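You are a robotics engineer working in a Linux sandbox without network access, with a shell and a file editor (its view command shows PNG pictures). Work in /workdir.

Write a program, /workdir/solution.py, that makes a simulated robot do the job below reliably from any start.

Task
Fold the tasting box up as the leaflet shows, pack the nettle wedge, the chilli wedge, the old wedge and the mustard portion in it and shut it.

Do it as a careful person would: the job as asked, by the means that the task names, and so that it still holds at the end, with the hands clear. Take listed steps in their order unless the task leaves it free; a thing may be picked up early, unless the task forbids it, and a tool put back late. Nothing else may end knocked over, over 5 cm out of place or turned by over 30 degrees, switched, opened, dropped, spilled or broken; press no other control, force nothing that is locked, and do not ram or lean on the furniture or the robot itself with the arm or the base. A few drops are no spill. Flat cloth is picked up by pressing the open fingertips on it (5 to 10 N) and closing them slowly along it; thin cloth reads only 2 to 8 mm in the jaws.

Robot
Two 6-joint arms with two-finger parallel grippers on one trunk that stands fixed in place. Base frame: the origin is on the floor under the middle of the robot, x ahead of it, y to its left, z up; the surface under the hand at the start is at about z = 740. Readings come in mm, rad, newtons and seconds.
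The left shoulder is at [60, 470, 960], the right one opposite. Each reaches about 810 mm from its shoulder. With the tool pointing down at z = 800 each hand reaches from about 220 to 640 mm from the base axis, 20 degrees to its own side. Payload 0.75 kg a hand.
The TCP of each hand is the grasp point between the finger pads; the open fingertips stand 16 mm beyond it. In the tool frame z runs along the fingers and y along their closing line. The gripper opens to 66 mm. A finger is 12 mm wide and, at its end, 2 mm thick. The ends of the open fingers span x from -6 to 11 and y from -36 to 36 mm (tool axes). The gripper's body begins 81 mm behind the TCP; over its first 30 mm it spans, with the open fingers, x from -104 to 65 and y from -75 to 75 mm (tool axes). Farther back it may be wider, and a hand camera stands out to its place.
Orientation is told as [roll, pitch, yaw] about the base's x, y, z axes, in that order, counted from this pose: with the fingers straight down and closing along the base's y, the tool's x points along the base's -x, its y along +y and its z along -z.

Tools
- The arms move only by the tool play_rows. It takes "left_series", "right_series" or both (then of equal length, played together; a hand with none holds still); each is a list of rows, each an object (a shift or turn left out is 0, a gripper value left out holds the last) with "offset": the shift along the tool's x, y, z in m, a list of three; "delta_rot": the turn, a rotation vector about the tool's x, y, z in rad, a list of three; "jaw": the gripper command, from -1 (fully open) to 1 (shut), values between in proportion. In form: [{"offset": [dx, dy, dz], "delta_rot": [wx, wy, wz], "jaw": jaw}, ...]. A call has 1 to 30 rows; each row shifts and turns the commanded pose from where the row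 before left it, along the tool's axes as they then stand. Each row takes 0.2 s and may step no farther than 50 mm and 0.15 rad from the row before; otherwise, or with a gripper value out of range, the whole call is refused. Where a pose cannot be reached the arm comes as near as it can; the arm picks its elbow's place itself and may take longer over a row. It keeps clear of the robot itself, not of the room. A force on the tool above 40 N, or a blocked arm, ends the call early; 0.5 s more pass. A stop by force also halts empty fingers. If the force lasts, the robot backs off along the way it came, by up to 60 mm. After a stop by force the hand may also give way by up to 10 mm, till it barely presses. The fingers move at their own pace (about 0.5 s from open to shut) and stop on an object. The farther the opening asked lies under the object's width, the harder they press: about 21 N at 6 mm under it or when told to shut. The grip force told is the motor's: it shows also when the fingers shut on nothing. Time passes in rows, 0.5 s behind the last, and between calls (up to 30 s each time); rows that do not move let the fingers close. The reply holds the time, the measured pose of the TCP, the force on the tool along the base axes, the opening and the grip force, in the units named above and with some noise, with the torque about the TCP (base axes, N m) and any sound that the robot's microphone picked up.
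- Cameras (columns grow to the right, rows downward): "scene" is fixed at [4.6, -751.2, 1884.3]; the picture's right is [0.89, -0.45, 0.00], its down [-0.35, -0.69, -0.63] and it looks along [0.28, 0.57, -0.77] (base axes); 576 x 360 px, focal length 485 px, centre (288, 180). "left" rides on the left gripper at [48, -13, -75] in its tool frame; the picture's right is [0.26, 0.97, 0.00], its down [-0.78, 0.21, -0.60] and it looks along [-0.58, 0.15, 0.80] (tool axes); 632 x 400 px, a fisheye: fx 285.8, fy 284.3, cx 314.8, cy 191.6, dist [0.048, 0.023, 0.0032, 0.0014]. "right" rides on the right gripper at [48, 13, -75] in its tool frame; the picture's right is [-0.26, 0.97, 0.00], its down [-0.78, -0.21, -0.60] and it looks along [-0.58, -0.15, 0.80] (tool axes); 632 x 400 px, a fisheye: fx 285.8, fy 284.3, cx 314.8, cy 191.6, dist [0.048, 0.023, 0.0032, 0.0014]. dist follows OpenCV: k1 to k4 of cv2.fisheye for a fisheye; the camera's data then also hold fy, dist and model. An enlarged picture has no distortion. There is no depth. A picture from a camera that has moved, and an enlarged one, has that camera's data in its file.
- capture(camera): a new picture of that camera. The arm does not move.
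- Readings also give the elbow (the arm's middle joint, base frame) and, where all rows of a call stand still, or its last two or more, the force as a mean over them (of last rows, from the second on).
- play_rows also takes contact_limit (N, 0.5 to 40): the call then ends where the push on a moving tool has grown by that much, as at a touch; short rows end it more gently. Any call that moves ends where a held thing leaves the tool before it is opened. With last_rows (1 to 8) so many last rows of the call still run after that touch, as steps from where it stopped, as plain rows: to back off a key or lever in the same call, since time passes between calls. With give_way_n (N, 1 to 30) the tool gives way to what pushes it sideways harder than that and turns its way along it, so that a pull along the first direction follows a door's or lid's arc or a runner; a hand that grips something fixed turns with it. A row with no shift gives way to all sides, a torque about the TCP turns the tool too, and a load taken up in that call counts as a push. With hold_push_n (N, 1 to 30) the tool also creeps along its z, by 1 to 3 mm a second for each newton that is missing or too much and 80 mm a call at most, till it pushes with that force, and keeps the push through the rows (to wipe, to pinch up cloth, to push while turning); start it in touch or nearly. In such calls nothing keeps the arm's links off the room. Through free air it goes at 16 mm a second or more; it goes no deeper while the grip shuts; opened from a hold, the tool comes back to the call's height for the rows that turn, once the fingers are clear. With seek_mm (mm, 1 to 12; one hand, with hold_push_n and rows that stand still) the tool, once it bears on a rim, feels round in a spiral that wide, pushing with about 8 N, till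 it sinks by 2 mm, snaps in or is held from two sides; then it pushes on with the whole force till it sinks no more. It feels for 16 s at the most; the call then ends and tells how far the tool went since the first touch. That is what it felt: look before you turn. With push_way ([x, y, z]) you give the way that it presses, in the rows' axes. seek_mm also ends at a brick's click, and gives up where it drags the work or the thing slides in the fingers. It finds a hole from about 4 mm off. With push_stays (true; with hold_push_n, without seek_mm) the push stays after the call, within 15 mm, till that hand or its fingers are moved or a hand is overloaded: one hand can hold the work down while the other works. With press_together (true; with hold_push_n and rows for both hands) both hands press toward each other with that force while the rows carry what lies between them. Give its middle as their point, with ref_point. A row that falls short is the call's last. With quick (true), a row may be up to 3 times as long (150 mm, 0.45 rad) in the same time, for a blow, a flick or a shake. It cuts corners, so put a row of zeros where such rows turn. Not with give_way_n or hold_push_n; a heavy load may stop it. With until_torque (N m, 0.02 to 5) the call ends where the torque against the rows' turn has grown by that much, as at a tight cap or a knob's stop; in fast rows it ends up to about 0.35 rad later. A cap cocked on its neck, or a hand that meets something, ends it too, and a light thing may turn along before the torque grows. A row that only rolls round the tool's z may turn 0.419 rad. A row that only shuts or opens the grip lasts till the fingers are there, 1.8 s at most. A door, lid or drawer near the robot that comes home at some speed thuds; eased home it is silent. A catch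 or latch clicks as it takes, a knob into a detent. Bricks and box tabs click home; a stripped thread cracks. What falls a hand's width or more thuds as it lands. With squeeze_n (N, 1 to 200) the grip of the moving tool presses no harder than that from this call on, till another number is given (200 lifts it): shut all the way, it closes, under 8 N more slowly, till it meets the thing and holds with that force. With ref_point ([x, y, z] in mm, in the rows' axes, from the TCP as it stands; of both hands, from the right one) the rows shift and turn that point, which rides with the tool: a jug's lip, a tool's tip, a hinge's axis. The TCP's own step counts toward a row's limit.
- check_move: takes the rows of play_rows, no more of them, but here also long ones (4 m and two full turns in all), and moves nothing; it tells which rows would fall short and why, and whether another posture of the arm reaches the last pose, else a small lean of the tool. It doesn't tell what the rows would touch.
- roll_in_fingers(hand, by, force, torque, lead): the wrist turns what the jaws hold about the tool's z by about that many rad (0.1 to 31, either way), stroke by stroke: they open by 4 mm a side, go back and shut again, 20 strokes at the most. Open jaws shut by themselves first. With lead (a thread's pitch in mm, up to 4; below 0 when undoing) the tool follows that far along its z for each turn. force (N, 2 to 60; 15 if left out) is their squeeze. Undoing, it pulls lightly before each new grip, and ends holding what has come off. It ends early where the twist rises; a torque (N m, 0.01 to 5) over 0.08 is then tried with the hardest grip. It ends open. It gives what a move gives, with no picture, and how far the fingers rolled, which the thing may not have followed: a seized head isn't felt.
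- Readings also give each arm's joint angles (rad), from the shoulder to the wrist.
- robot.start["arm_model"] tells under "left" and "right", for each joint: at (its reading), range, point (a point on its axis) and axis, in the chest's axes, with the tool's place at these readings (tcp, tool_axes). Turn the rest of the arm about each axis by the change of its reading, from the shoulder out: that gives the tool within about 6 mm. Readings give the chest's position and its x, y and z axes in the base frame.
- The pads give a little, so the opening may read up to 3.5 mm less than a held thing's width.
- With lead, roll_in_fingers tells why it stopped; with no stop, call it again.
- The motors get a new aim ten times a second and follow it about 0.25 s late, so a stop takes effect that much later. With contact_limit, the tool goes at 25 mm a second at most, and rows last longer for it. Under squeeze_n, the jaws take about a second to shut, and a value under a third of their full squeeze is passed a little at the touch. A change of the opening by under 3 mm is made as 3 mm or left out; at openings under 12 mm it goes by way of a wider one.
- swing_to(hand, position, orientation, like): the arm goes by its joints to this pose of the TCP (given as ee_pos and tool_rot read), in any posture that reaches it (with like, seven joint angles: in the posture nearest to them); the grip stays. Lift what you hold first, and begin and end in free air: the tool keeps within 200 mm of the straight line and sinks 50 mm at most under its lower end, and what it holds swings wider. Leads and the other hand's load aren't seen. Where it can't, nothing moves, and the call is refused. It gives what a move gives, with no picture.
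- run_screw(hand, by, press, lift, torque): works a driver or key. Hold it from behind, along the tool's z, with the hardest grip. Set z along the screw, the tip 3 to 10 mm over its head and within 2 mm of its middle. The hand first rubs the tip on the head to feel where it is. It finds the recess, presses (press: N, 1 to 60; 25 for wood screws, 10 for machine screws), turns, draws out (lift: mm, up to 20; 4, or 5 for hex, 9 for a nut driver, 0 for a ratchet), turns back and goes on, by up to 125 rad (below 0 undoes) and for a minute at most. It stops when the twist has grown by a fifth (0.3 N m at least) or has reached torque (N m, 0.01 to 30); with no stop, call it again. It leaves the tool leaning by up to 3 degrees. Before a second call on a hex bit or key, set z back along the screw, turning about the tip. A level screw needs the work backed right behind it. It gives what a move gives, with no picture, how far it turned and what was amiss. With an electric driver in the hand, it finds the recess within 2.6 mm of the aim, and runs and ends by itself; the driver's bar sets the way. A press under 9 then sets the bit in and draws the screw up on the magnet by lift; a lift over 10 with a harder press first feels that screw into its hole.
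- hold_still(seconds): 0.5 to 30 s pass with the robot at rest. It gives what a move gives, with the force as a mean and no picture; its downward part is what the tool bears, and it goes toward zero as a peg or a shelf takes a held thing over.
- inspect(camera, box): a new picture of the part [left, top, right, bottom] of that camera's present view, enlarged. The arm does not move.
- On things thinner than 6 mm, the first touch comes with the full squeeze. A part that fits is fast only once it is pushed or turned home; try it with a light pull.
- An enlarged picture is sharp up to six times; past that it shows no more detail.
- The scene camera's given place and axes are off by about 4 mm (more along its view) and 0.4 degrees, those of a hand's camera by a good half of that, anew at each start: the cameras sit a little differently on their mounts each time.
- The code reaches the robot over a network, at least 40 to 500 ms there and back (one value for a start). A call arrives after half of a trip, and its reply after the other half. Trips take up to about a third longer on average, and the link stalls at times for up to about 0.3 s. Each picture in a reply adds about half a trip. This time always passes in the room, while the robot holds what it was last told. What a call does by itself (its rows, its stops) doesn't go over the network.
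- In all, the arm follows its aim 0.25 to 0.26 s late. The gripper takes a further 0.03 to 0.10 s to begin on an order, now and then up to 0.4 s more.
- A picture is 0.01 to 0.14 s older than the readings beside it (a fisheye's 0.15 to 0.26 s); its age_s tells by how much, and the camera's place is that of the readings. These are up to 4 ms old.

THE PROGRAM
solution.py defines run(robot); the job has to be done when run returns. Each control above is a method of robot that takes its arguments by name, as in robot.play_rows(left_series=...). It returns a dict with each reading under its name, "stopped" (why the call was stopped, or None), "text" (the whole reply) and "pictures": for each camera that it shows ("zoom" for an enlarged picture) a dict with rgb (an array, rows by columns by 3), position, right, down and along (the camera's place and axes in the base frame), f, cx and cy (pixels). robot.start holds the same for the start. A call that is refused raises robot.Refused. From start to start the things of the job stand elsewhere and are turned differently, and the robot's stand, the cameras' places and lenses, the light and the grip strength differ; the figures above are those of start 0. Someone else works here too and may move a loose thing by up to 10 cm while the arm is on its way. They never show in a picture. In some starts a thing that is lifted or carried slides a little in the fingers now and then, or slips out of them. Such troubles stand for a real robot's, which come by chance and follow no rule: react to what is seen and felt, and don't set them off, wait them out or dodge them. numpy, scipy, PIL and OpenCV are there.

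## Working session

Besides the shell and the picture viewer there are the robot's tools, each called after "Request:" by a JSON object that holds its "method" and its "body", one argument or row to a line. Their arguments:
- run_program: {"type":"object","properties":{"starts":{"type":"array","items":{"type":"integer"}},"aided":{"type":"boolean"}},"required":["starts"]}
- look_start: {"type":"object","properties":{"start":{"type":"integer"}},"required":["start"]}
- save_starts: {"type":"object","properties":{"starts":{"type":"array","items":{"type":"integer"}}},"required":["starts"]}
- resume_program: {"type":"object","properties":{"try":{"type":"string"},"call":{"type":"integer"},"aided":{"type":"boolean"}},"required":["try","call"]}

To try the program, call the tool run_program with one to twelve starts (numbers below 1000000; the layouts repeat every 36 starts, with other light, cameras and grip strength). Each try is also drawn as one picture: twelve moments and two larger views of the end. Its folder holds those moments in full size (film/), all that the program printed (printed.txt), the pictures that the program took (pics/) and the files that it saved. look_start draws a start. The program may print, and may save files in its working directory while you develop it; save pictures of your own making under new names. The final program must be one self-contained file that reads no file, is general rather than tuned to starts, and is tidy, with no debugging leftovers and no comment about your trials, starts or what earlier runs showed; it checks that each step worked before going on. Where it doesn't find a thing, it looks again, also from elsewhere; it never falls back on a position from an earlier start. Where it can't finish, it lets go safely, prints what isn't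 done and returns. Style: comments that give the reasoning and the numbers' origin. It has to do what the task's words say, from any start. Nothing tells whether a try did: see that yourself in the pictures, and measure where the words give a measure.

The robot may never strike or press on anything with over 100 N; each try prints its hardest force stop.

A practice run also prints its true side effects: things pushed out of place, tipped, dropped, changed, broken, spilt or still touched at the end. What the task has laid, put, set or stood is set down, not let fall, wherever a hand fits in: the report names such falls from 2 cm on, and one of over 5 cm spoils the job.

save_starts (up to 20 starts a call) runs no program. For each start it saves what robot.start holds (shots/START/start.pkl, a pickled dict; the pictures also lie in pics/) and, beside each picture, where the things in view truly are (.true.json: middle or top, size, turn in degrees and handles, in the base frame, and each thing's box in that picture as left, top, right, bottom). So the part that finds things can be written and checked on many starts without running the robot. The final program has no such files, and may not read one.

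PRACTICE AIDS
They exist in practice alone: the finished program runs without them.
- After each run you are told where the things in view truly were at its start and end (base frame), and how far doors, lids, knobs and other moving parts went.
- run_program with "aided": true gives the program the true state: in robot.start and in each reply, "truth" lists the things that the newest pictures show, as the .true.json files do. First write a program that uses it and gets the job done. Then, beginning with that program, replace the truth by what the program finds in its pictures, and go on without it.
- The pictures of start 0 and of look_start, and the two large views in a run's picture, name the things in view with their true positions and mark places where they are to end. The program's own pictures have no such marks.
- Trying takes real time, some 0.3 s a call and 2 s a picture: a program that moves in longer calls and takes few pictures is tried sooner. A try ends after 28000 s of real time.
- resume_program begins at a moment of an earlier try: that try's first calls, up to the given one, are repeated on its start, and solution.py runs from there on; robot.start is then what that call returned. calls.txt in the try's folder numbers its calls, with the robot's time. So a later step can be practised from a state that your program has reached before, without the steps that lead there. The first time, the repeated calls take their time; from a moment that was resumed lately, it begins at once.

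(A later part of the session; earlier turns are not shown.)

```bash
cd /workdir; cat dev/src/60_fold.py
```

```text
# ---------------------------------------------------------------------------------------------
# Folding
# ---------------------------------------------------------------------------------------------

def astride(F, lean, tilt, toward, mount):
    """The tool's axes with the jaws closing across the crease F.

    The hand leans in over the crease by `lean`, and along it by `tilt` toward the direction
    `toward`; its bulky camera mount sticks out that way if `mount` is 1, and the other way if -1.
    """
    s = np.sign(F[:3, 1] @ toward)
    x = vec(0, -s * mount, 0)
    return (F[:3, :3] @ about_y(-rad(lean)) @ turn(vec(-s * rad(tilt), 0, 0))
            @ np.stack([x, np.cross(-UP, x), -UP], 1))


def fingertip(R, jaw=0, toward=UP):
    """The lowest corner, in the tool frame, of the pad of the finger that lies `toward`."""
    return vec(3 - 7 * np.clip(R[2, 0] * 20, -1, 1), np.sign(R[:, 1] @ toward) * jaw / 2, 16)


def finger_at(F, point, R, jaw=0, which=1):
    """The pose that puts the outer (1) or inner (-1) finger at a point of the crease frame F."""
    return tip_at(apply(F, point), R, fingertip(R, jaw, which * F[:3, 0]))


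class Folder:
    """Folds the box with both hands, and keeps track of its shape."""

    def __init__(self, rig, shape):
        self.rig, self.shape = rig, shape
        self.fixed = []             # creases that are locked, and hidden inside the front wall
        self.middle = 0.0           # the place along v that the work is at
        self.holder = None

    def angle(self, name):
        return self.shape.angles.get(name, 0.0)

    def crease(self, name, at):
        """The frame of a crease whose parent panel lies flat, at a place along it."""
        C = PANELS[name].crease.copy()
        C[int(abs(C[1, 1]) > 0.5), 3] = at
        return self.shape.frame @ C

    def own_side(self, hand):
        return V * self.rig.arms[hand].side

    def finger(self, hand, F, which=1):
        """Where a finger is, in the frame F."""
        arm = self.rig.arms[hand]
        T = inverse(F) @ arm.tool()
        return apply(T, fingertip(T[:3, :3], arm.width, U * which))

    # Looking

    def watch_pose(self, hand):
        """High over the work, the camera looking across it between the open fingers."""
        side = self.rig.arms[hand].side
        point = apply(self.shape.frame, (-20, self.middle + 135 * side, 230))
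        return tip_at(point, hand_axes((0, 15 * side), -90 * side))

    def withdraw(self):
        self.rig.play({hand: self.rig.joint_track(hand, [self.watch_pose(hand)], 66) for hand in HANDS})

    def see(self, guesses=({},), **ranges):
        """Measure the box anew. `ranges` are those of the creases that may have moved far; where
        several of one chain may have, their search starts from the best of some `guesses`."""
        moved = list({child: None for name in ranges for child in with_children(name)})
        for _ in range(3):
            self.withdraw()
            views = self.rig.look(*HANDS)
            shapes = [Shape(self.shape.place, {**self.shape.angles, **guess}) for guess in guesses]
            if len(shapes) > 1:
                shapes.sort(key=lambda shape: -sum(evidence(view, shape, moved) for view in views))
            shape = fit_shape(views, shapes[0], ranges, self.fixed)
            dev_seen(self, views, shape, ranges)
            if shape.support > 120:
                self.shape = shape
                return
            self.rig.rest()
            self.shape = self.rig.find(self.shape, 30)
        raise Trouble("the box cannot be made out")

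    # Holding and pushing

    def hold(self, hand, at, jaw=40, tilt=30, press=24):
        """Press a flat panel onto the table. The pads only grip up to a tilt of about 35 degrees."""
        F = self.shape.frame @ crease((*at, 0), U)
        R = astride(F, 0, tilt, self.own_side(hand), 1)
        self.rig.travel(hand, finger_at(F, UP * 100, R), jaw=jaw)
        self.rig.go(hand, finger_at(F, UP * 14, R), step=20)
        self.rig.settle(hand)
        self.rig.go(hand, finger_at(F, UP * 4.3, R), *[(finger_at(F, UP * CARD, R), jaw, -press * UP)] * 2, step=5)
        self.holder = (hand, press)

    def pinch_front(self):
        """Hold the tray by its locked front wall."""
        T = self.shape.frame @ tip_at((0, 93, 36), TOOL_DOWN)
        self.rig.travel("left", raised(T, 90), jaw=40)
        self.rig.go("left", T, step=20)
        self.rig.go("left", *[(T, 0, NONE)] * 4, (T, 0, -6 * UP))
        self.holder = ("left", 6)

    def release(self):
        if self.holder:
            arm = self.rig.arms[self.holder[0]]
            T, self.holder = arm.tool(arm.aim), None
            self.rig.go(arm.name, *[(T, max(arm.jaw or 0, 40), NONE)] * 3, raised(T, 100))

    def work(self, *goals, step=5, **options):
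        """Move the free hand, while the holder pushes back against it so that the box stays put."""
        holder, press = self.holder
        track = self.rig.track(OTHER[holder], goals, step)
        aim = self.rig.arms[holder].aim
        return self.rig.play({OTHER[holder]: track,
                              holder: [(aim, None, -press * UP - 0.7 * push * (1, 1, 0)) for _, _, push in track]},
                             **options)

    def start_fold(self, name, at):
        """Give a panel that lies flat its first bend.

        One finger presses on the card just inside the crease, the other is squeezed against the
        panel's cut edge, and the hand leans over, so that friction takes the edge up with it.
        """
        hand = OTHER[self.holder[0]]
        rig, arm, F, length = self.rig, self.rig.arms[hand], self.crease(name, at), PANELS[name].length
        out, wide = F[:3, 0], length + 10.5
        # The jaws are never told to shut, so that they do not snap if the edge slips off the pad.
        tight = length - 12
        toward = self.own_side(hand) if abs(out[0]) > 0.5 else U

        def outer(x, z, lean=-4):
            return finger_at(F, (x, 0, z), astride(F, lean, 0, toward, 1), wide, 1)

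        above = outer(length - 15, 80, 0)
        rig.travel(hand, above, jaw=wide)
        rig.go(hand, outer(length + 5, 25), outer(length + 5, 6), step=20)
        rig.settle(hand, 0.8)
        # The edge is only 2.8 mm high, so the outer finger feels for it along the table.
        feel = -4 * UP - 5 * out
        self.work((outer(length + 5, 1), wide, NONE), (outer(length + 4, 0), wide, -4 * UP),
                  *[(outer(length, 0), wide, feel)] * 3)
        edge = self.finger(hand, F)[0]
        dev_note(self, hand, F, 'edge')

        def inner(lean):
            return finger_at(F, (edge - wide, 0, CARD), astride(F, lean, 0, toward, 1), wide, -1)

        self.work((outer(edge, 0, -3), wide, feel), *[(inner(-2), wide, feel - 4 * UP)] * 2)
        self.work(*[(inner(-2), tight, feel - 4 * UP)] * 6, squeeze_n=5)
        # A harder squeeze would make the inner finger slide, so the arm adds its own push to the edge.
        push = -24 * UP - 9 * out
        self.work((inner(-0.5), tight, -12 * UP - 4 * out), (inner(0), tight, push))
        # The crease yields from 15 degrees on, and that is where the edge is likeliest to slip off.
        # Held there for a while it takes a set, and an edge that is off the table is easier to take.
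        self.work(*[(inner(lean), tight, push) for lean in (0, 0, 3, 6, 9)], step=8, squeeze_n=12)
        rig.note(rig.robot.hold_still(seconds=4))
        leans = [lean for lean in range(9, 31, 3) if arm.solve(inner(lean + 1), arm.aim) is not None]
        self.work(*[(inner(lean), tight, push) for lean in leans], step=8)
        dev_note(self, hand, F, f'top {leans[-1]}')
        self.work((inner(leans[-1] * 0.7), tight, push), (inner(leans[-1] * 0.4), tight, -12 * UP), step=8)
        dev_note(self, hand, F, f'back')
        T, wide = arm.tool(), min(arm.width + 8, 66)
        self.work(*[(T, wide, -12 * UP)] * 3, (T, wide, NONE), (pose(UP * 30) @ T, wide, NONE),
                  step=15, squeeze_n=200)
        rig.go(hand, above)

    def push_over(self, name, at, top, dwell=10):
        """Push a side or wing over to `top` degrees with the pad of the outer finger, and hold it
        there: the crease creeps for about ten seconds."""
        hand = OTHER[self.holder[0]]
        rig, F, length, start = self.rig, self.crease(name, at), PANELS[name].length, self.angle(name)
        # The hand has to lean away from the holder: along the crease if it can, else back from it.
        along = abs(F[:3, 1] @ V) > 0.5
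        R, jaw = (astride(F, -6, 42, self.own_side(hand), -1), 66) if along else (astride(F, -38, 0, U, 1), 0)
        radius = length - 11

        def pad(x, z):
            return finger_at(F, (x, 0, z), R, jaw)

        def arc(angle, r=radius, force=0):
            c, s = np.cos(rad(angle)), np.sin(rad(angle))
            return pad(r * c + CARD / 2 * s, CARD / 2 * (1 - c) + r * s), jaw, force * (F[:3, :3] @ vec(-s, 0, c))

        behind = max(length * np.cos(rad(start)) + 8, 12)
        low = pad(behind, np.interp(start, (10, 20, 70), (2, 4, 30)))
        rig.travel(hand, backed(low, 120), jaw=jaw)
        rig.go(hand, low, step=20)
        rig.settle(hand)
        # While the panel is low the finger rises with its edge, which would otherwise jam on the pad.
        way = [(8, radius - 2, 0), (20, radius - 6, 0), (40, radius - 6, 0), (60, radius - 4, 0),
               (80, radius, 1), (100, radius, 2), (120, radius, 3)]
        rig.go(hand, *[arc(*step) for step in way if start - 15 < step[0] < top - 5], arc(top, force=4), step=5)
        dev_note(self, hand, F, 'top')
        force, since = 4.0, None
        for _ in range(40):
            x, _, z = self.finger(hand, F)
            angle = deg(np.arctan2(z - CARD / 2, x)) + 2
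            if since is None and angle > top - 1.5:
                since, force = rig.time, force * 0.75
            if since is not None and rig.time - since > dwell:
                break
            force = np.clip(force + np.clip(0.4 * (top - angle), -3, 2), 0, 20)
            rig.go(hand, arc(top, force=force))
        dev_note(self, hand, F, f'held {angle:.0f} f{force:.0f}')
        rig.go(hand, *[arc(angle) for angle in (120, 100, 80, 65) if angle < top], backed(pad(25, 40), 90), step=10)

    def fold_ear(self, name, top, dwell):
        """Swing an ear of a standing side nearly back against it; it springs back to about square.

        The pad pushes low down: higher up it would tip the side in and jam the ear on the floor.
        """
        hand = OTHER[self.holder[0]]
        rig, frame, start = self.rig, self.shape.frame, self.angle(name) - 8
        s, t = np.sign(PANELS[name].crease[:2, 3])
        jaw, radius = 50, 47

        def arc(angle, clear=0, up=0):
            c, n = np.cos(rad(angle)), np.sin(rad(angle))
            normal = vec(s * c, t * n, 0)
            lean = np.interp(angle, (0, 90, 160), (7, 0, -17))
            R = turn(rad([0, lean * s, 0])) @ hand_axes((0, 36 * t), -90 * t)
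            # The pad meets the ear with a corner: it is 14 mm wide and 2 mm thick.
            off = 7 * abs(R[:, 0] @ normal) + 2 * max(-c, 0) + CARD / 2 + clear
            point = vec(s * (92.5 - radius * n), t * (93.2 + radius * c), 13 + angle / 20 + up)
            return frame @ tip_at(point + off * normal, R, TIP + (0, np.sign(R[0, 1] * s) * jaw / 2, 0))

        rig.travel(hand, arc(start, 17, 65), jaw=jaw)
        rig.go(hand, arc(start, 15), step=20)
        rig.go(hand, *[arc(angle) for angle in np.linspace(start, top, 14)], step=8)
        dev_note(self, hand, frame, 'round')
        rig.note(rig.robot.hold_still(seconds=dwell))
        dev_note(self, hand, frame, 'held')
        rig.go(hand, *[arc(angle) for angle in (140, 120, 100, 80, 65)], arc(65, 0, 70), step=20)

    def nudge(self, name):
        """Stand a side upright again; friction in its crease leaves it some 8 degrees of play."""
        hand = OTHER[self.holder[0]]
        rig, s, t = self.rig, np.sign(PANELS[name].crease[0, 3]), self.rig.arms[hand].side
        R = hand_axes((5 * s, 30 * t), -90 * t)

        def at(clear, z):
            return self.shape.frame @ tip_at((s * (93 + clear), 45 * t, z), R, TIP + (0, np.sign(R[0, 1] * s) * 33, 0))

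        rig.travel(hand, at(22, 90), jaw=66)
        rig.go(hand, at(22, 38), step=20)
        rig.go(hand, at(-3, 38), at(-3, 38), step=6)
        dev_note(self, hand, self.shape.frame, 'nudge')
        rig.go(hand, at(15, 38), at(15, 90), step=20)

    def lift_edge(self, name, length, top=42, push=10):
        """Raise a long panel by the friction of a pad on its edge; its long lever makes that light."""
        hand = OTHER[self.holder[0]]
        rig, F = self.rig, self.crease(name, 0)

        def at(angle, clear=0, force=0, down=0, up=0):
            c, s = np.cos(rad(angle)), np.sin(rad(angle))
            R = turn(F[:3, 1] * rad(np.interp(angle, (0, 22, 42), (8, -16, -22)))) @ self.shape.frame[:3, :3] @ TOOL_DOWN
            point = ((length + clear) * c + CARD / 2 * s, 0, CARD / 2 * (1 - c) + (length + clear) * s + up)
            return finger_at(F, point, R, 34), 34, -force * (F[:3, 0] * c + UP * s) - down * UP

        rig.travel(hand, at(0, 12, up=100)[0], jaw=34)
        rig.go(hand, at(0, 10, up=10), step=20)
        rig.settle(hand, 0.8)
        self.work(at(0, 9, up=1), at(0, 7, 0, 3), at(0, 0, 2, 3), *[at(0, 0, push, 3)] * 2)
        dev_note(self, hand, F, 'edge')
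        self.work(*[at(angle, 0, push) for angle in np.linspace(0, top, 9)[1:]], step=10)
        dev_note(self, hand, F, 'top')
        self.work(at(top - 10, 0, push / 2), at(top - 20, 12), at(top - 20, 14, up=60), step=12)

    def roll_front(self):
        """Stand the front wall up, roll the inner wall over the ears and press its tabs home.

        The inner finger leads the inner wall all the way; the outer one ends behind the front wall.
        True if the two walls have come together.
        """
        rig, frame, hand = self.rig, self.shape.frame, "left"
        F, clicks = self.crease("front", 0), self.rig.clicks

        def at(v, z, lean, wide, down=0):
            R = hand_axes((0, lean))
            return frame @ tip_at((0, v, z), R, TIP - (0, wide / 2, 0)), wide, -down * UP

        def behind(front, top, inner, along, *rest):
            move = folded({"front": front, "top": top, "inner": inner})["inner"]
            return at(*apply(move, (0, 156.4 + along, -1))[1:], *rest)

        if self.angle("front") < 25:
            rig.travel(hand, at(240, 90, 40, 0)[0], jaw=0)
            rig.go(hand, at(222, 8, 40, 0), step=20)
            rig.go(hand, at(200, 5, 40, 0), *[behind(front, 8, 7, along, 38, wide) for front, along, wide in (
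                (10, 45, 0), (25, 43, 12), (40, 43, 30), (55, 43, 45), (72, 43, 60), (90, 43, 62))], step=6)
            dev_note(self, hand, F, 'up')
            way = [behind(91, 20, 12, 45, 38, 62), behind(91, 40, 12, 45, 36, 65), behind(91, 60, 12, 45, 30, 65),
                   behind(91, 80, 12, 45, 18, 62)]
        else:
            # Card that has sprung back is curled already, so it is the outer finger that stands it up.
            rig.travel(hand, at(175, 140, 38, 65)[0], jaw=65)
            rig.go(hand, at(175, 76, 38, 65), step=20)
            way = [(*at(v, z, lean, wide)[:2], -5 * frame[:3, 1])
                   for v, z, lean, wide in ((49, 76, 38, 65), (49, 52, 22, 58))]
        # The wall top folds first, to its limit of 98 degrees, and only then the inner wall.
        rig.go(hand, *way, behind(91, 96, 14, 45, 10, 56), step=5)
        dev_note(self, hand, F, 'over')
        # The tabs meet the floor at 55 degrees, and jam there under any push from above. So the
        # inner finger slides off the wall's end before that, and goes down beside it. The jaws are
        # kept weak meanwhile: squeezed end on, the walls would unfold at their top.
        for inner, along, lean, wide, down in ((25, 45, 4, 51, 3), (35, 46, 0, 45, 3), (42, 49, 0, 42, 3)):
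            rig.go(hand, behind(91, 98, inner, along, lean, wide, down), step=5, squeeze_n=7)
            dev_note(self, hand, F, f'in {inner}')
        # Pinching the two walls together swings the tabs along the floor to their slots. The tips
        # have to stay 7 to 12 mm high for that: lower down, the wall's end sticks to the pad
        # instead of sliding under the tip; higher up, they lack the leverage.
        down = 0.0
        for wide in (42, 38, 34, 30, 26, 22, 18, 14, 10):
            for _ in range(7):
                rig.go(hand, at(100 - wide, 9.5, 0, wide, down), step=6, squeeze_n=7 if wide > 28 else 200)
                dev_note(self, hand, F, f'w{wide} d{down:.1f}')
                high = self.finger(hand, F)[2] - 9.5
                if abs(high) < 2.3:
                    break
                down += np.clip(0.5 * high, -2, 2.5)
            down = np.clip(down, -1, 1)
        height = self.finger(hand, F)[2]
        # That takes up to 21 N, more than a weak grip has; an outward pull adds half its force.
        for pull in (0, 6, 12, 17):
            T = at(99 - rig.arms[hand].width, height, 0, rig.arms[hand].width)[0]
            self.work(*[(T, 0, pull * (frame[:3, 1] + 0.3 * UP))] * 3)
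            dev_note(self, hand, F, f'pull {pull}')
            if rig.arms[hand].width < 11:
                break
        self.work(*[(at(88, height, 0, 10)[0], 0, NONE)] * 3)
        dev_note(self, hand, F, 'pinch')
        T, together = rig.arms[hand].tool(), rig.arms[hand].width < 12
        for force in (10, 15, 20, 25, 30):
            if rig.clicks > clicks + 1 or not together:
                break
            rig.go(hand, (T, 0, -force * UP))
        dev_note(self, hand, F, f'home {force}')
        T, wide = rig.arms[hand].tool(), 25 if together else 66
        rig.go(hand, (T, 0, NONE), *[(T, wide, NONE)] * 3, raised(T, 90))
        return together

    def press_top(self):
        """Press on the top of the front wall, which drives the tabs fully into their slots."""
        rig, R = self.rig, self.shape.frame[:3, :3] @ hand_axes(roll=-90)
        T = tip_at(apply(self.shape.frame, (0, 91, 56)), R)
        rig.travel("left", raised(T, 50), jaw=20)
        rig.go("left", raised(T, 10), step=15)
        rig.settle("left")
        for force in (0, 8, 16, 24):
            rig.go("left", *[(T, 20, -force * UP)] * 2, step=5)
            dev_note(self, "left", self.crease("front", 0), f'top {force}')
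        rig.go("left", T, raised(T, 60))

    def tuck_ear(self, s):
        """Push a back ear just past square. One that stands out by 10 degrees jams the back wall."""
        R = self.shape.frame[:3, :3] @ hand_axes((0, -25))
        outside, inside = (tip_at(apply(self.shape.frame, (45 * s, v, 30)), R) for v in (-118, -89))
        self.rig.travel("right", raised(outside, 70), jaw=0)
        self.rig.go("right", outside, step=20)
        self.rig.go("right", inside, inside, step=8)
        dev_note(self, "right", self.shape.frame, 'tuck')
        self.rig.go("right", outside, raised(outside, 70), step=20)

    def on_lid(self, back, lid):
        return self.shape.frame @ folded({"back": back, "lid": lid})["lid"]

    def raise_lid(self):
        """Carry the lid upright by its flap, and hold it there for the back wall's crease to creep."""
        rig, flap, start = self.rig, self.angle("flap"), self.angle("back")
        point = apply(folded({"flap": flap})["flap"], (0, -332.7 - 18, CARD / 2))

        def at(back, pull=0):
            # The hand lags behind the lid's turn by as much as the flap's crease takes without a set.
            move = self.on_lid(back, min(0.5 * back, 6))
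            R = hand_axes((0, flap - 90 - 0.35 * back)) @ about_y(rad(-14))
            return move @ tip_at(point, R), None, -pull * move[:3, 1]

        T = at(start)[0]
        top = max(back for back in range(50, 89, 2) if rig.arms["right"].solve(at(back + 2)[0]) is not None)
        rig.travel("right", backed(T, 70), jaw=40)
        rig.go("right", T, step=15)
        rig.go("right", *[(T, 0, NONE)] * 5, squeeze_n=12)
        # A light pull keeps the lid in line with the back wall, whose crease is the stiffer one.
        for back in np.linspace(start, top, 7)[1:]:
            rig.go("right", at(back, 2), step=15)
            dev_note(self, "right", self.crease("back", 0), 'lifted')
        rig.note(rig.robot.hold_still(seconds=8))
        rig.go("right", *[at(back) for back in np.linspace(top, top / 2, 5)[1:]], step=15)
        dev_note(self, "right", self.crease("back", 0), 'back')
        T = rig.arms["right"].tool()
        rig.go("right", *[(T, 40, NONE)] * 3, backed(T, 60), squeeze_n=200)
        dev_note(self, "right", self.crease("back", 0), 'let go')

    def behind_lid(self, back, lid, along=58, jaw=66, clear=0, force=0):
        """The right hand's upper fingertip on the lid's outer face, so far from its crease.

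        The hand leans back so far that, at 58 mm, the other open finger just touches the back wall.
        """
        move, axes = self.on_lid(back, lid), self.shape.frame[:3, :3]
        lean = deg(np.arccos(np.clip((1 - 58 * np.cos(rad(back + lid))) / 66, 0.53, 1)))
        T = tip_at(apply(move, (0, -149.5 - along, -clear - 1.5 * (jaw == 0))),
                   axes @ hand_axes((0, -lean)), TIP + V * jaw / 2)
        return T, jaw, force * move[:3, 2] + axes[:, 1] * (force > 2)

    def push_lid(self):
        """Push the lid over until its wings are inside, against the left hand as a stop.

        The back wall has to stand before the lid tips, or the wings would land behind the ears.
        """
        rig, at, back = self.rig, self.behind_lid, self.angle("back")
        stop = self.shape.frame @ tip_at((0, 99, 46), hand_axes((0, 50)))
        rig.travel("left", backed(stop, 80), jaw=0)
        rig.go("left", backed(stop, 12), stop, step=12)
        if self.angle("lid") < 25:
            first, jaw = at(back, 0, 150, 0, clear=25)[0], 0
            way = [at(*step, 0, force=1) for step in (
                (back + 5, 3, 150), (max(50, back + 8), 6, 140), (65, 10, 115), (78, 12, 90), (90, 15, 58))]
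            way += [at(90, 15, 58, wide, force=2) for wide in range(11, 67, 11)] + [at(90, 25, force=2)]
        else:
            # A lid that has been down before tips too readily, so the lower finger pushes the wall.
            first, jaw = pose((0, -85, -12)) @ at(90, 35)[0], 66
            way = [pose((0, -35, -10)) @ at(90, 35)[0]]
        rig.travel("right", pose((0, -60, 120)) @ first, pose((0, -60, 0)) @ first, jaw=jaw)
        rig.go("right", first, step=20)
        rig.go("right", *way, *[at(90, angle, force=2) for angle in (35, 45, 55, 64)], step=8)
        dev_lid(self, 'lid 64')
        rig.go("left", backed(stop, 80), step=20)

    def feel_lid(self):
        """The lid's angle, by the right hand's upper finger. The lower one, on the back wall,
        tells how far the box has slid."""
        F = self.shape.frame @ crease((0, -96.5, 0), V)
        (v, _, z), slid = self.finger("right", F, 1), max(self.finger("right", F, -1)[0] + 2, 0)
        self.shape = Shape(self.shape.on_table((0, slid, 0)), self.shape.angles)
        return deg(np.arctan2(v - slid - CARD / 2, z - 53 - CARD / 2)) + 1.5

    def tuck_flap(self):
        """Bend the flap in with the left hand, then bring the lid down with the right one. True if
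        the lid has got so far that the flap is in the box; the right hand then still holds it.

        The flap's edge passes the front wall's top with the lid at 75 degrees. It only clears it
        from 97 degrees on; at 110 it has 10 mm to spare.
        """
        rig, start, lid = self.rig, self.angle("flap"), self.feel_lid()

        def on_flap(lid, flap, clear=1.5, force=0):
            move = self.shape.frame @ folded({"back": 90, "lid": lid, "flap": flap})["flap"]
            R = self.shape.frame[:3, :3] @ hand_axes((0, 50))
            return tip_at(apply(move, (0, -332.7 - 26, -clear)), R), 0, force * move[:3, 2]

        above = on_flap(lid, start, clear=25)[0]
        rig.go("left", pose(self.shape.frame[:3, 1] * 65) @ above, above, step=20)
        rig.settle("left")
        # Short of square, a push on the flap would rather shut the lid. So the lid waits meanwhile,
        # held up by the pad's friction.
        for flap in np.linspace(start, 110, 7):
            rig.go("left", on_flap(lid, flap, force=np.interp(flap, (start, 95), (0, 2.5))), step=6)
            dev_lid(self, f'bend {flap:.0f}')
        # The flap moves 3 mm for each degree of the lid, so the left finger goes by the angle felt.
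        force, expected = 3.0, lid
        for _ in range(18):
            lid = self.feel_lid()
            dev_lid(self, f'felt {lid:.0f} f{force:.0f}')
            if lid > 78.5:
                break
            force, expected = np.clip(force + 0.8 * (expected - lid), 3, 15), lid + 3
            rig.go_both([on_flap(min(lid + 3.5, 81), 112, force=3.5)],
                        [self.behind_lid(90, lid + 4.5, force=force)], step=5)
        else:
            # The lid goes up again first, so that the flap does not spring out under its push.
            rig.go("right", self.behind_lid(90, 45), backed(self.behind_lid(90, 45)[0], 70), step=8)
        T = rig.arms["left"].tool()
        rig.go("left", backed(T, 15), backed(T, 80), step=10)
        dev_lid(self, 'left off')
        return lid > 78.5

    def press_lid(self, most):
        """Press the lid level with the walls, with `most` N at the most, and hold it while its creases
        creep. It is the flap, springing against the front wall, that then keeps it shut."""
        rig, arm = self.rig, self.rig.arms["right"]
        if arm.tip()[2] > TABLE + 120:
            rig.travel("right", backed(self.behind_lid(90, 70)[0], 70), jaw=66)
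            rig.go("right", self.behind_lid(90, 70), step=15)
        # The back wall leans back by 2 degrees afterwards, so the lid goes that far past level. The
        # flap then meets the floor; it bears 19 N before it buckles, and gets a third of this force.
        for force in range(6, most + 1, 2):
            rig.go("right", self.behind_lid(90, 91, force=force), step=5)
            dev_lid(self, f'down {force}')
            lid = self.feel_lid()
            if lid > 91.5:
                break
        # A flap that has landed on the front wall stops the lid at 87 degrees, and must not take a set.
        if lid > 89:
            rig.note(rig.robot.hold_still(seconds=10))
        dev_lid(self, f'held {lid:.1f}')
        T = arm.tool()
        rig.go("right", T, backed(T, 8), backed(T, 70), step=10)
        dev_lid(self, 'off')

    def slide(self, goal):
        """Slide the box over the table. The right hand presses on the lid while that is flat; the
        left one presses on the front wall while that is flat, and pinches it once it is locked."""
        rig, place, pinch = self.rig, self.shape.place, bool(self.fixed)
        hands = [hand for hand, can in zip(HANDS, (pinch or self.angle("front") < 25, self.angle("back") < 10)) if can]
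        press = {"left": 0 if pinch else 8, "right": 5 if pinch else 8}
        grip = {"left": 0 if pinch else 40, "right": 40}
        spots = {}

        def at(hand, place, up=0):
            return tip_at(apply(flat(*place), spots[hand] + UP * up), about_z(place[2]) @ TOOL_DOWN)

        # Where the blank lies far out, the hands press on its nearer parts, clear of the leaflet.
        for hand in hands[:]:
            for u in (20, -20, -60, -115):
                spots[hand] = (u, -250, CARD) if hand == "right" else (0, 93, 40) if pinch else (u, 130, CARD)
                ends = [at(hand, end, up) for end in (place, goal) for up in (-10, 80)]
                if all(T[0, 3] < 490 and rig.arms[hand].solve(T) is not None for T in ends):
                    break
            else:
                hands.remove(hand)
        if not hands:
            raise Trouble("neither hand reaches the box")

        def both(goals, step):
            rig.play({hand: rig.track(hand, goals(hand), step) for hand in hands})

        rig.play({hand: rig.joint_track(hand, [at(hand, place, 80)], 40) for hand in hands})
        both(lambda hand: [at(hand, place, 12)], 20)
        both(lambda hand: [at(hand, place, 1)] + [(at(hand, place), grip[hand], -press[hand] * UP)] * 3, 5)
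        shifts = {hand: (at(hand, goal) - at(hand, place))[:3, 3] for hand in hands}
        count = int(max(map(np.linalg.norm, shifts.values())) / 8) + 1
        # Card slides on this table with a friction of 0.47, half of that under the pads.
        both(lambda hand: [(at(hand, on_the_way), grip[hand], press[hand] * (0.47 * unit(shifts[hand]) - UP))
                           for on_the_way in np.linspace(place, goal, count + 1)[1:]]
             + [(at(hand, goal), grip[hand], -press[hand] * UP)] * 2, 20)
        both(lambda hand: [(at(hand, goal), 40, NONE)] * 3 + [at(hand, goal, 80)], 20)
        self.shape = Shape(goal, self.shape.angles)
```

```bash
cd /workdir; cat dev/src/70_job.py; cat dev/src/80_run.py; cat dev/exp/e55.py; for s in 20 64 72 78 73; do echo == $s; grep -E "edge:|top [0-9]+:|back:|RES|dragged|shove" runs/109_start$s/log.txt | cut -c1-160; done
```

```text
# ---------------------------------------------------------------------------------------------
# The job
# ---------------------------------------------------------------------------------------------

# The places of the box at which both hands reach all that a part of the work needs.
TRAY_PLACE, PACK_PLACE, LID_PLACE, SHUT_PLACE = vec(400, 60, 0), vec(350, 210, 0), vec(400, 150, 0), vec(385, 0, 0)
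LOCKED = {"top": 88, "inner": 92, "near front ear": 90, "far front ear": 90}


class Job:
    """The steps of the job. A crease springs back to 0.66 * (angle - 15) degrees, so each free
    panel is bent to about 155 degrees to stay square, and every step ends with a look at it."""

    def __init__(self, rig):
        self.rig = rig
        self.box = self.packer = self.place = None

    def attempt(self, act, *arguments):
        """Do something to the box, and take the hands off it whether that works or not."""
        try:
            act(*arguments)
            self.box.release()
        except Trouble as why:
            log('   STOPPED', why)
            self.box.holder = None
            self.rig.back_off()

    def until(self, done, act, tries, failure, guesses=({},), **ranges):
        """Act and look until a test passes. `ranges` are those of the creases that the act moves."""
        for count in range(tries):
            if done():
                return
            if act != self.slide:
                self.keep_within(16)
            self.attempt(act, count)
            self.box.see(guesses, **ranges)
        if not done():
            raise Trouble(failure)

    def slide(self, _):
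        self.box.slide(self.place)

    def keep_within(self, margin):
        """Slide the box back if it, or a point 200 mm out on it, is so far from its place."""
        self.until(lambda: np.abs((self.box.shape.place - self.place) * (1, 1, 200)).max() < margin,
                   self.slide, 6, "the box would not slide into place")

    def bring(self, place, middle, margin):
        self.place, self.box.middle = place, middle
        self.keep_within(margin)

    def for_arm(self, hand, place):
        """A place, shifted by the error of the foot of the arm whose reach it tests."""
        return place + np.r_[self.rig.arms[hand].error[6:8], 0]

    def swept(self, goal, angles):
        """The outlines that the box covers on its way to a place."""
        steps = [outlines(Shape(place, angles)) for place in np.linspace(self.box.shape.place, goal, 5)[1:]]
        return [np.vstack(panel) for panel in zip(*steps)]

    def prepare(self):
        self.box = Folder(self.rig, self.rig.calibrate())
        self.packer = Packer(self.box)
        goal = self.for_arm("left", TRAY_PLACE)
        # The left hand lies low beyond the blank's end when it lifts the front wall.
        hand = apply(flat(*goal), [(u, v, 0) for u in (-30, 30) for v in (200, 262)])
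        tray = apply(flat(*self.for_arm("left", PACK_PLACE)), PANELS["floor"].corners)
        self.packer.clear(self.swept(goal, {}) + [hand, tray])
        self.box.shape = self.rig.find(self.box.shape)
        self.bring(goal, 0, 5)

    def stand_up(self, name, hand, lift, push, top, least, **others):
        """Fold a side, wing or flap. `lift` and `push` are where to hold, and where along the crease to work."""
        box, pushed = self.box, []

        def fold(count):
            # The pushing pad is sure to catch an edge that stands at 11 degrees, and mostly one at 8.
            least_start = 20 if count - 1 in pushed else 11 if count < 3 else 8
            if box.angle(name) < least_start:
                box.hold(hand, lift[0], jaw=56, press=26)
                box.start_fold(name, lift[1])
            else:
                pushed.append(count)
                box.hold(hand, push[0], press=24)
                box.push_over(name, push[1], top + 4 * (box.angle(name) > 45))

        self.until(lambda: box.angle(name) > least, fold, 14, f"the {name} would not stay up",
                   **{name: (-3, 110)}, **others)

    def sides(self):
        for where in ("far", "near"):
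            self.stand_up(where + " side", "right", ((0, -15), 70), ((0, 22), 43), 152, 82,
                          **{f"{where} {end} ear": (-60, 20) for end in ("front", "back")})

    def ears(self):
        box, sides = self.box, {"far side": (70, 100), "near side": (70, 100)}
        # The back ears are bent farther and for longer: nothing pushes them square afterwards.
        for end, hand, spot, jaw, top, dwell in (("back", "left", (0, 50), 60, 163, 6),
                                                 ("front", "right", (0, -35), 50, 160, 1)):
            ears = [f"{where} {end} ear" for where in ("far", "near")]

            def fold(_):
                box.hold(hand, spot, jaw=jaw, tilt=22, press=22)
                for ear in ears:
                    if box.angle(ear) < 70:
                        box.fold_ear(ear, top, dwell)
                for side in sides if end == "front" else ():
                    box.nudge(side)

            self.until(lambda: min(map(box.angle, ears)) > 70, fold, 3, f"the {end} ears would not stay in",
                       **sides, **dict.fromkeys(ears, (-40, 120)))

    def front(self):
        box, rig = self.box, self.rig

        def lift(_):
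            box.hold("right", (0, -35), jaw=50, tilt=22)
            box.lift_edge("front", 109.5)

        def roll():
            clicks = rig.clicks
            box.hold("right", (0, -35), jaw=50, tilt=22)
            if box.roll_front():
                box.press_top()
            if rig.clicks > clicks:
                box.shape.angles.update(LOCKED, front=89.5)
                box.fixed = list(LOCKED)

        for _ in range(4):
            self.until(lambda: box.angle("front") > 6, lift, 10, "the front wall would not lift", front=(-3, 45))
            checkpoint(self, f'edge{_}')
            self.attempt(roll)
            if box.fixed:
                box.see(front=(40, 95))
            else:
                box.see([{"front": 6, "top": 0, "inner": 0}, {"front": 50, "top": 40, "inner": 10},
                         {"front": 50, "top": 55, "inner": 50}], front=(-3, 70), top=(0, 70), inner=(0, 70))
            # A wall that is not locked springs back to 50 degrees; a locked one may read 10 too low.
            if box.fixed and box.angle("front") > 70:
                box.shape.angles["front"] = 89.5
                return
            box.fixed = []
        raise Trouble("the inner wall's tabs would not click home")

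    def pack(self):
        goal = self.for_arm("left", PACK_PLACE)
        self.packer.clear(self.swept(goal, self.box.shape.angles))
        self.bring(goal, -110, 8)
        for name in PORTIONS:
            self.packer.pack(name)

    def wings(self):
        self.bring(self.for_arm("right", LID_PLACE), -225, 8)
        for where in ("far", "near"):
            self.stand_up(where + " wing", "left", ((0, -195), -280), ((0, -232), -255), 157, 85)
        # The flap is left short of square, so that it will spring against the front wall.
        self.stand_up("flap", "left", ((0, -195), 0), ((0, -240), 0), 125, 55)

    def shut(self):
        box = self.box

        def turned():
            return box.angle("back") + box.angle("lid")

        def lift(_):
            box.pinch_front()
            box.tuck_ear(1)
            box.tuck_ear(-1)
            box.raise_lid()

        def close(count):
            if turned() < 166:
                box.push_lid()
                if not box.tuck_flap():
                    return
            box.press_lid(min(8 + 4 * count, 16))

        self.bring(SHUT_PLACE, -50, 10)
        checkpoint(self, 'back')
        self.until(lambda: turned() > 14, lift, 3, "the lid would not lift", back=(0, 60), lid=(-6, 40))
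        checkpoint(self, 'raised')
        self.until(lambda: turned() > 174, close, 4, "the lid would not stay shut",
                   [{"back": 88, "lid": 92, "flap": 88}, {"back": 82, "lid": 58, "flap": 45},
                    {"back": 50, "lid": 52, "flap": 45}, {"back": 25, "lid": 0}],
                   back=(15, 90), lid=(-6, 96), flap=(0, 100))


def run(robot):
    rig = Rig(robot)
    job = Job(rig)
    steps = [("make room for the blank", job.prepare), ("fold the sides up", job.sides),
             ("fold the ears in", job.ears), ("lock the front wall", job.front),
             ("pack the portions", job.pack), ("fold the wings and the flap in", job.wings),
             ("shut the lid", job.shut)]
    try:
        while steps:
            steps[0][1]()
            checkpoint(job, steps[0][1].__name__)
            del steps[0]
        print("The box is folded, packed and shut.")
    except Exception as why:
        log(traceback.format_exc()[-600:])
        print(f"Not done: {', '.join(name for name, _ in steps)} ({why}).")
    for retreat in [rig.back_off] * bool(steps) + [rig.rest]:
        try:
            retreat()
        except (Trouble, robot.Refused) as why:
            print(f"The hands could not be taken right out of the way ({why}).")
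Rig.watch = False
def run(robot):
    tap = Tap(robot); rig = Rig(tap); job = Job(rig)
    job.prepare(); box, pk = job.box, job.packer; res = []
    checkpoint(job, 'prep')
    def one(name, hand, spot, at):
        job.keep_within(16)
        box.hold(hand, spot, jaw=56, press=26); box.start_fold(name, at); box.release(); box.see(**{name: (-3, 110)})
        res.append(round(box.angle(name)))
    for n in PORTIONS:
        for _ in range(5):
            p = pk.places[n]
            if np.linalg.norm((p - rig.arms[hand_for(p)].shoulder)[:2]) < 630: break
            pk.set_aside(n, outlines(box.shape)); pk.locate(n); res.append(n[0])
    for w in ("far", "near"): one(w + " side", "right", (0, -15), 70)
    job.bring(job.for_arm("right", LID_PLACE), -225, 8)
    for w in ("far", "near"): one(w + " wing", "left", (0, -195), -280)
    one("flap", "left", (0, -195), 0)
    print(' ' * 200); print('RES', res)
== 20
   shoved tip [734.6 394.6 843.3] true [689.0, 407.0, 752.0] y79.0 t0
   dragged tip [597.7 415.2 844.9] true [602.0, 423.0, 752.0] y62.0 t0
  edge: in(-12.3,3.8) out(53.5,-0.5) g0 F[-5.9  1.4 -2.8] 
  top 30: in(-14.0,3.0) out(20.7,22.0) g0 F[  5.3  -7.2 -30.3] 
  back: in(-14.2,2.4) out(28.1,10.2) g4 F[ 12.8  -6.9 -19.2] 
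  edge: in(-13.4,4.6) out(52.4,-0.1) g0 F[-3.7 -0.4 -3.1] 
  top 30: in(-9.2,3.4) out(41.1,32.8) g9 F[ -9.    0.4 -23.4] nS=39
  back: in(1.5,3.0) out(50.6,13.7) g11 F[ -3.2   1.3 -12.8] nS=15
  edge: in(-10.6,3.1) out(45.5,-1.0) g2 F[-5.8 -0.8 -2.7] 
  top 30: in(-8.0,2.1) out(30.6,24.4) g8 F[ -3.6   4.8 -26.7] fW=34
  back: in(-5.8,1.2) out(27.3,7.5) g2 F[  8.9   7.3 -16.8] fW=10
  edge: in(-12.6,2.2) out(43.7,-1.6) g3 F[-4.2 -1.7 -3. ] 
  top 30: in(-8.9,1.9) out(33.7,27.3) g8 F[ -9.6  -2.4 -23.4] nW=40
  back: in(1.0,1.5) out(42.3,11.0) g11 F[ -3.4  -2.8 -12.4] nW=15
  edge: in(-12.7,2.4) out(43.0,-1.7) g3 F[-3.2 -0.1 -1.2] nW=15
  top 30: in(-4.7,2.1) out(34.1,25.5) g9 F[-10.7   1.2 -21.8] nW=15 FL=37
  back: in(0.6,1.4) out(41.5,10.6) g11 F[ -3.5   2.  -11.9] nW=15 FL=16
RES ['c', 'c', 0, 16, 10, 10, 16]
== 64
  edge: in(-11.5,4.3) out(54.2,-0.3) g0 F[-5.8  1.  -3.2] 
  top 30: in(-10.9,2.5) out(23.5,21.4) g0 F[  0.6  -3.9 -26.6] 
  back: in(-10.9,2.1) out(30.6,9.7) g3 F[ 10.5  -5.5 -17.3] 
  edge: in(-13.2,4.1) out(52.5,-0.6) g0 F[-3.7 -0.1 -2.6] 
  top 30: in(-7.2,3.2) out(41.0,32.1) g9 F[ -9.4   0.9 -23.4] nS=38
  back: in(1.4,2.6) out(50.5,13.4) g13 F[ -3.2   1.6 -12.6] nS=15
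  edge: in(-10.8,4.4) out(45.7,0.5) g2 F[-5.  -0.2 -4.3] 
  top 30: in(-10.5,4.0) out(33.5,29.3) g9 F[ -4.2   3.1 -27.7] fW=40
  back: in(0.6,3.7) out(41.8,12.6) g6 F[-4.7 -2.4 -8.4] fW=15
  edge: in(-12.4,3.3) out(44.1,-0.6) g3 F[-4.  -0.3 -3. ] 
  top 30: in(-5.5,3.7) out(34.4,27.8) g9 F[-10.1  -1.  -23.7] nW=39
  back: in(1.0,2.8) out(42.2,12.1) g13 F[ -3.3  -1.8 -13.1] nW=16
  edge: in(-13.1,3.7) out(42.6,-0.2) g3 F[-3.5 -0.  -3. ] 
  top 30: in(-5.0,3.7) out(33.7,26.9) g9 F[-10.8   1.3 -23.9] FL=37
  back: in(0.2,3.2) out(41.0,12.3) g11 F[ -3.9   2.5 -14.2] FL=16
RES [1, 15, 14, 14, 15]
== 72
  edge: in(-12.6,5.1) out(53.4,0.2) g0 F[-5.6  1.5 -3.6] 
  top 30: in(-10.4,3.9) out(24.5,23.3) g0 F[ -0.2  -3.8 -26.9] fS=8
  back: in(-9.6,3.1) out(31.8,11.1) g2 F[  8.4  -4.3 -16.5] fS=8
  edge: in(-10.1,6.0) out(55.8,1.0) g1 F[-7.   2.6 -8.6] 
  top 30: in(-10.8,4.1) out(41.3,33.8) g8 F[ -7.3   0.8 -24.4] nS=39
  back: in(-1.6,4.0) out(51.2,15.0) g6 F[ -1.3   1.8 -13.8] nS=15
  edge: in(-9.4,4.0) out(46.4,0.1) g1 F[-6.  -0.6 -3.4] 
  top 30: in(-6.0,3.9) out(32.6,26.2) g8 F[ -6.5   2.1 -25.1] fW=34
  back: in(-5.2,3.0) out(28.0,9.4) g2 F[  7.1   4.7 -16. ] fW=12
  edge: in(-11.9,3.8) out(44.5,-0.1) g2 F[-4.3 -0.1 -3.6] 
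  top 30: in(-5.1,3.6) out(34.9,27.6) g10 F[-10.   -0.6 -23.2] nW=38
  back: in(1.3,3.2) out(42.5,12.4) g13 F[ -3.1  -1.5 -13.3] nW=16
  edge: in(-12.8,4.1) out(42.9,-0.0) g2 F[-4.   0.3 -3.8] 
  top 30: in(-7.5,3.7) out(33.4,27.9) g9 F[ -9.8   0.9 -24. ] FL=38
  back: in(-0.2,3.0) out(41.0,12.1) g12 F[ -3.4   2.  -13.5] FL=15
RES [8, 17, 12, 16, 15]
== 78
  edge: in(-13.5,4.4) out(52.4,-0.3) g1 F[-3.1 -0.9 -4.9] 
  top 30: in(-10.0,3.6) out(40.9,33.2) g9 F[ -8.4  -0.2 -24.2] fS=39
  back: in(-2.5,3.2) out(49.6,14.7) g4 F[-5.5  3.3 -7.7] fS=16
  edge: in(-10.0,4.6) out(55.9,-0.0) g0 F[-6.1  0.8 -5.3] 
  top 30: in(-5.4,4.3) out(42.1,32.8) g10 F[ -9.1   2.  -24.9] nS=38
  back: in(1.5,3.3) out(50.8,14.5) g13 F[ -2.2   2.8 -14.1] nS=15
  edge: in(-10.6,4.4) out(45.6,0.5) g1 F[-5.5 -0.7 -3.9] fS=15
  top 30: in(-10.7,3.7) out(16.5,18.6) g0 F[  0.5   4.1 -27.2] fS=15
  back: in(-10.5,3.1) out(22.8,9.3) g3 F[  9.7   5.  -17.5] fS=15
  edge: in(-11.3,4.4) out(45.3,0.3) g4 F[-5.3 -1.1 -5.5] 
  top 30: in(-5.2,3.5) out(35.4,27.9) g10 F[ -9.9  -1.  -23.6] nW=38
  back: in(2.3,3.3) out(43.6,12.4) g13 F[ -3.5  -2.  -13.8] nW=16
  edge: in(-12.4,4.2) out(43.5,0.4) g3 F[-4.6  0.8 -4.8] 
  top 30: in(-9.5,3.8) out(33.7,28.9) g8 F[ -9.3   0.9 -24.4] FL=40
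  back: in(-2.4,3.5) out(41.8,13.2) g6 F[ -3.    2.2 -14.3] FL=16
RES [15, 17, 1, 16, 16]
== 73
  edge: in(-11.0,4.6) out(54.7,-0.2) g0 F[-6.6  1.6 -2.8] 
  top 30: in(-11.7,3.7) out(40.8,33.9) g9 F[ -4.9  -1.4 -26.6] fS=40
  back: in(-0.2,2.9) out(50.3,13.9) g2 F[-5.1  3.2 -7.6] fS=15
  edge: in(-12.8,4.4) out(52.9,-0.2) g0 F[-4.1  0.1 -3.5] 
  top 30: in(-12.0,3.2) out(40.8,33.8) g8 F[ -8.1   0.5 -23.8] nS=40
  back: in(-3.2,2.8) out(50.8,14.5) g7 F[ -2.1   1.4 -12.9] nS=16
  edge: in(-11.4,4.0) out(45.1,0.1) g2 F[-5.  -0.3 -4. ] 
  top 27: in(-10.9,3.4) out(35.2,26.9) g9 F[ -6.7   1.1 -25.5] fW=37
  back: in(0.5,3.3) out(42.3,11.6) g4 F[-5.5 -2.9 -7.7] fW=14
  edge: in(-12.2,4.0) out(44.3,-0.0) g3 F[-4.7 -1.5 -5.1] 
  top 30: in(-5.3,3.6) out(34.5,27.7) g9 F[-10.2  -1.7 -24.3] nW=38
  back: in(1.3,3.0) out(42.6,12.2) g9 F[ -3.8  -2.8 -14.2] nW=15
  edge: in(-12.2,3.6) out(43.7,-0.2) g4 F[-4.9  1.5 -4.7] 
  top 30: in(-5.0,3.4) out(34.5,27.4) g9 F[-10.9   2.1 -24.1] FL=38
  back: in(1.0,3.2) out(42.0,12.6) g9 F[ -4.1   3.2 -14.9] FL=16
RES [16, 17, 14, 15, 16]
```

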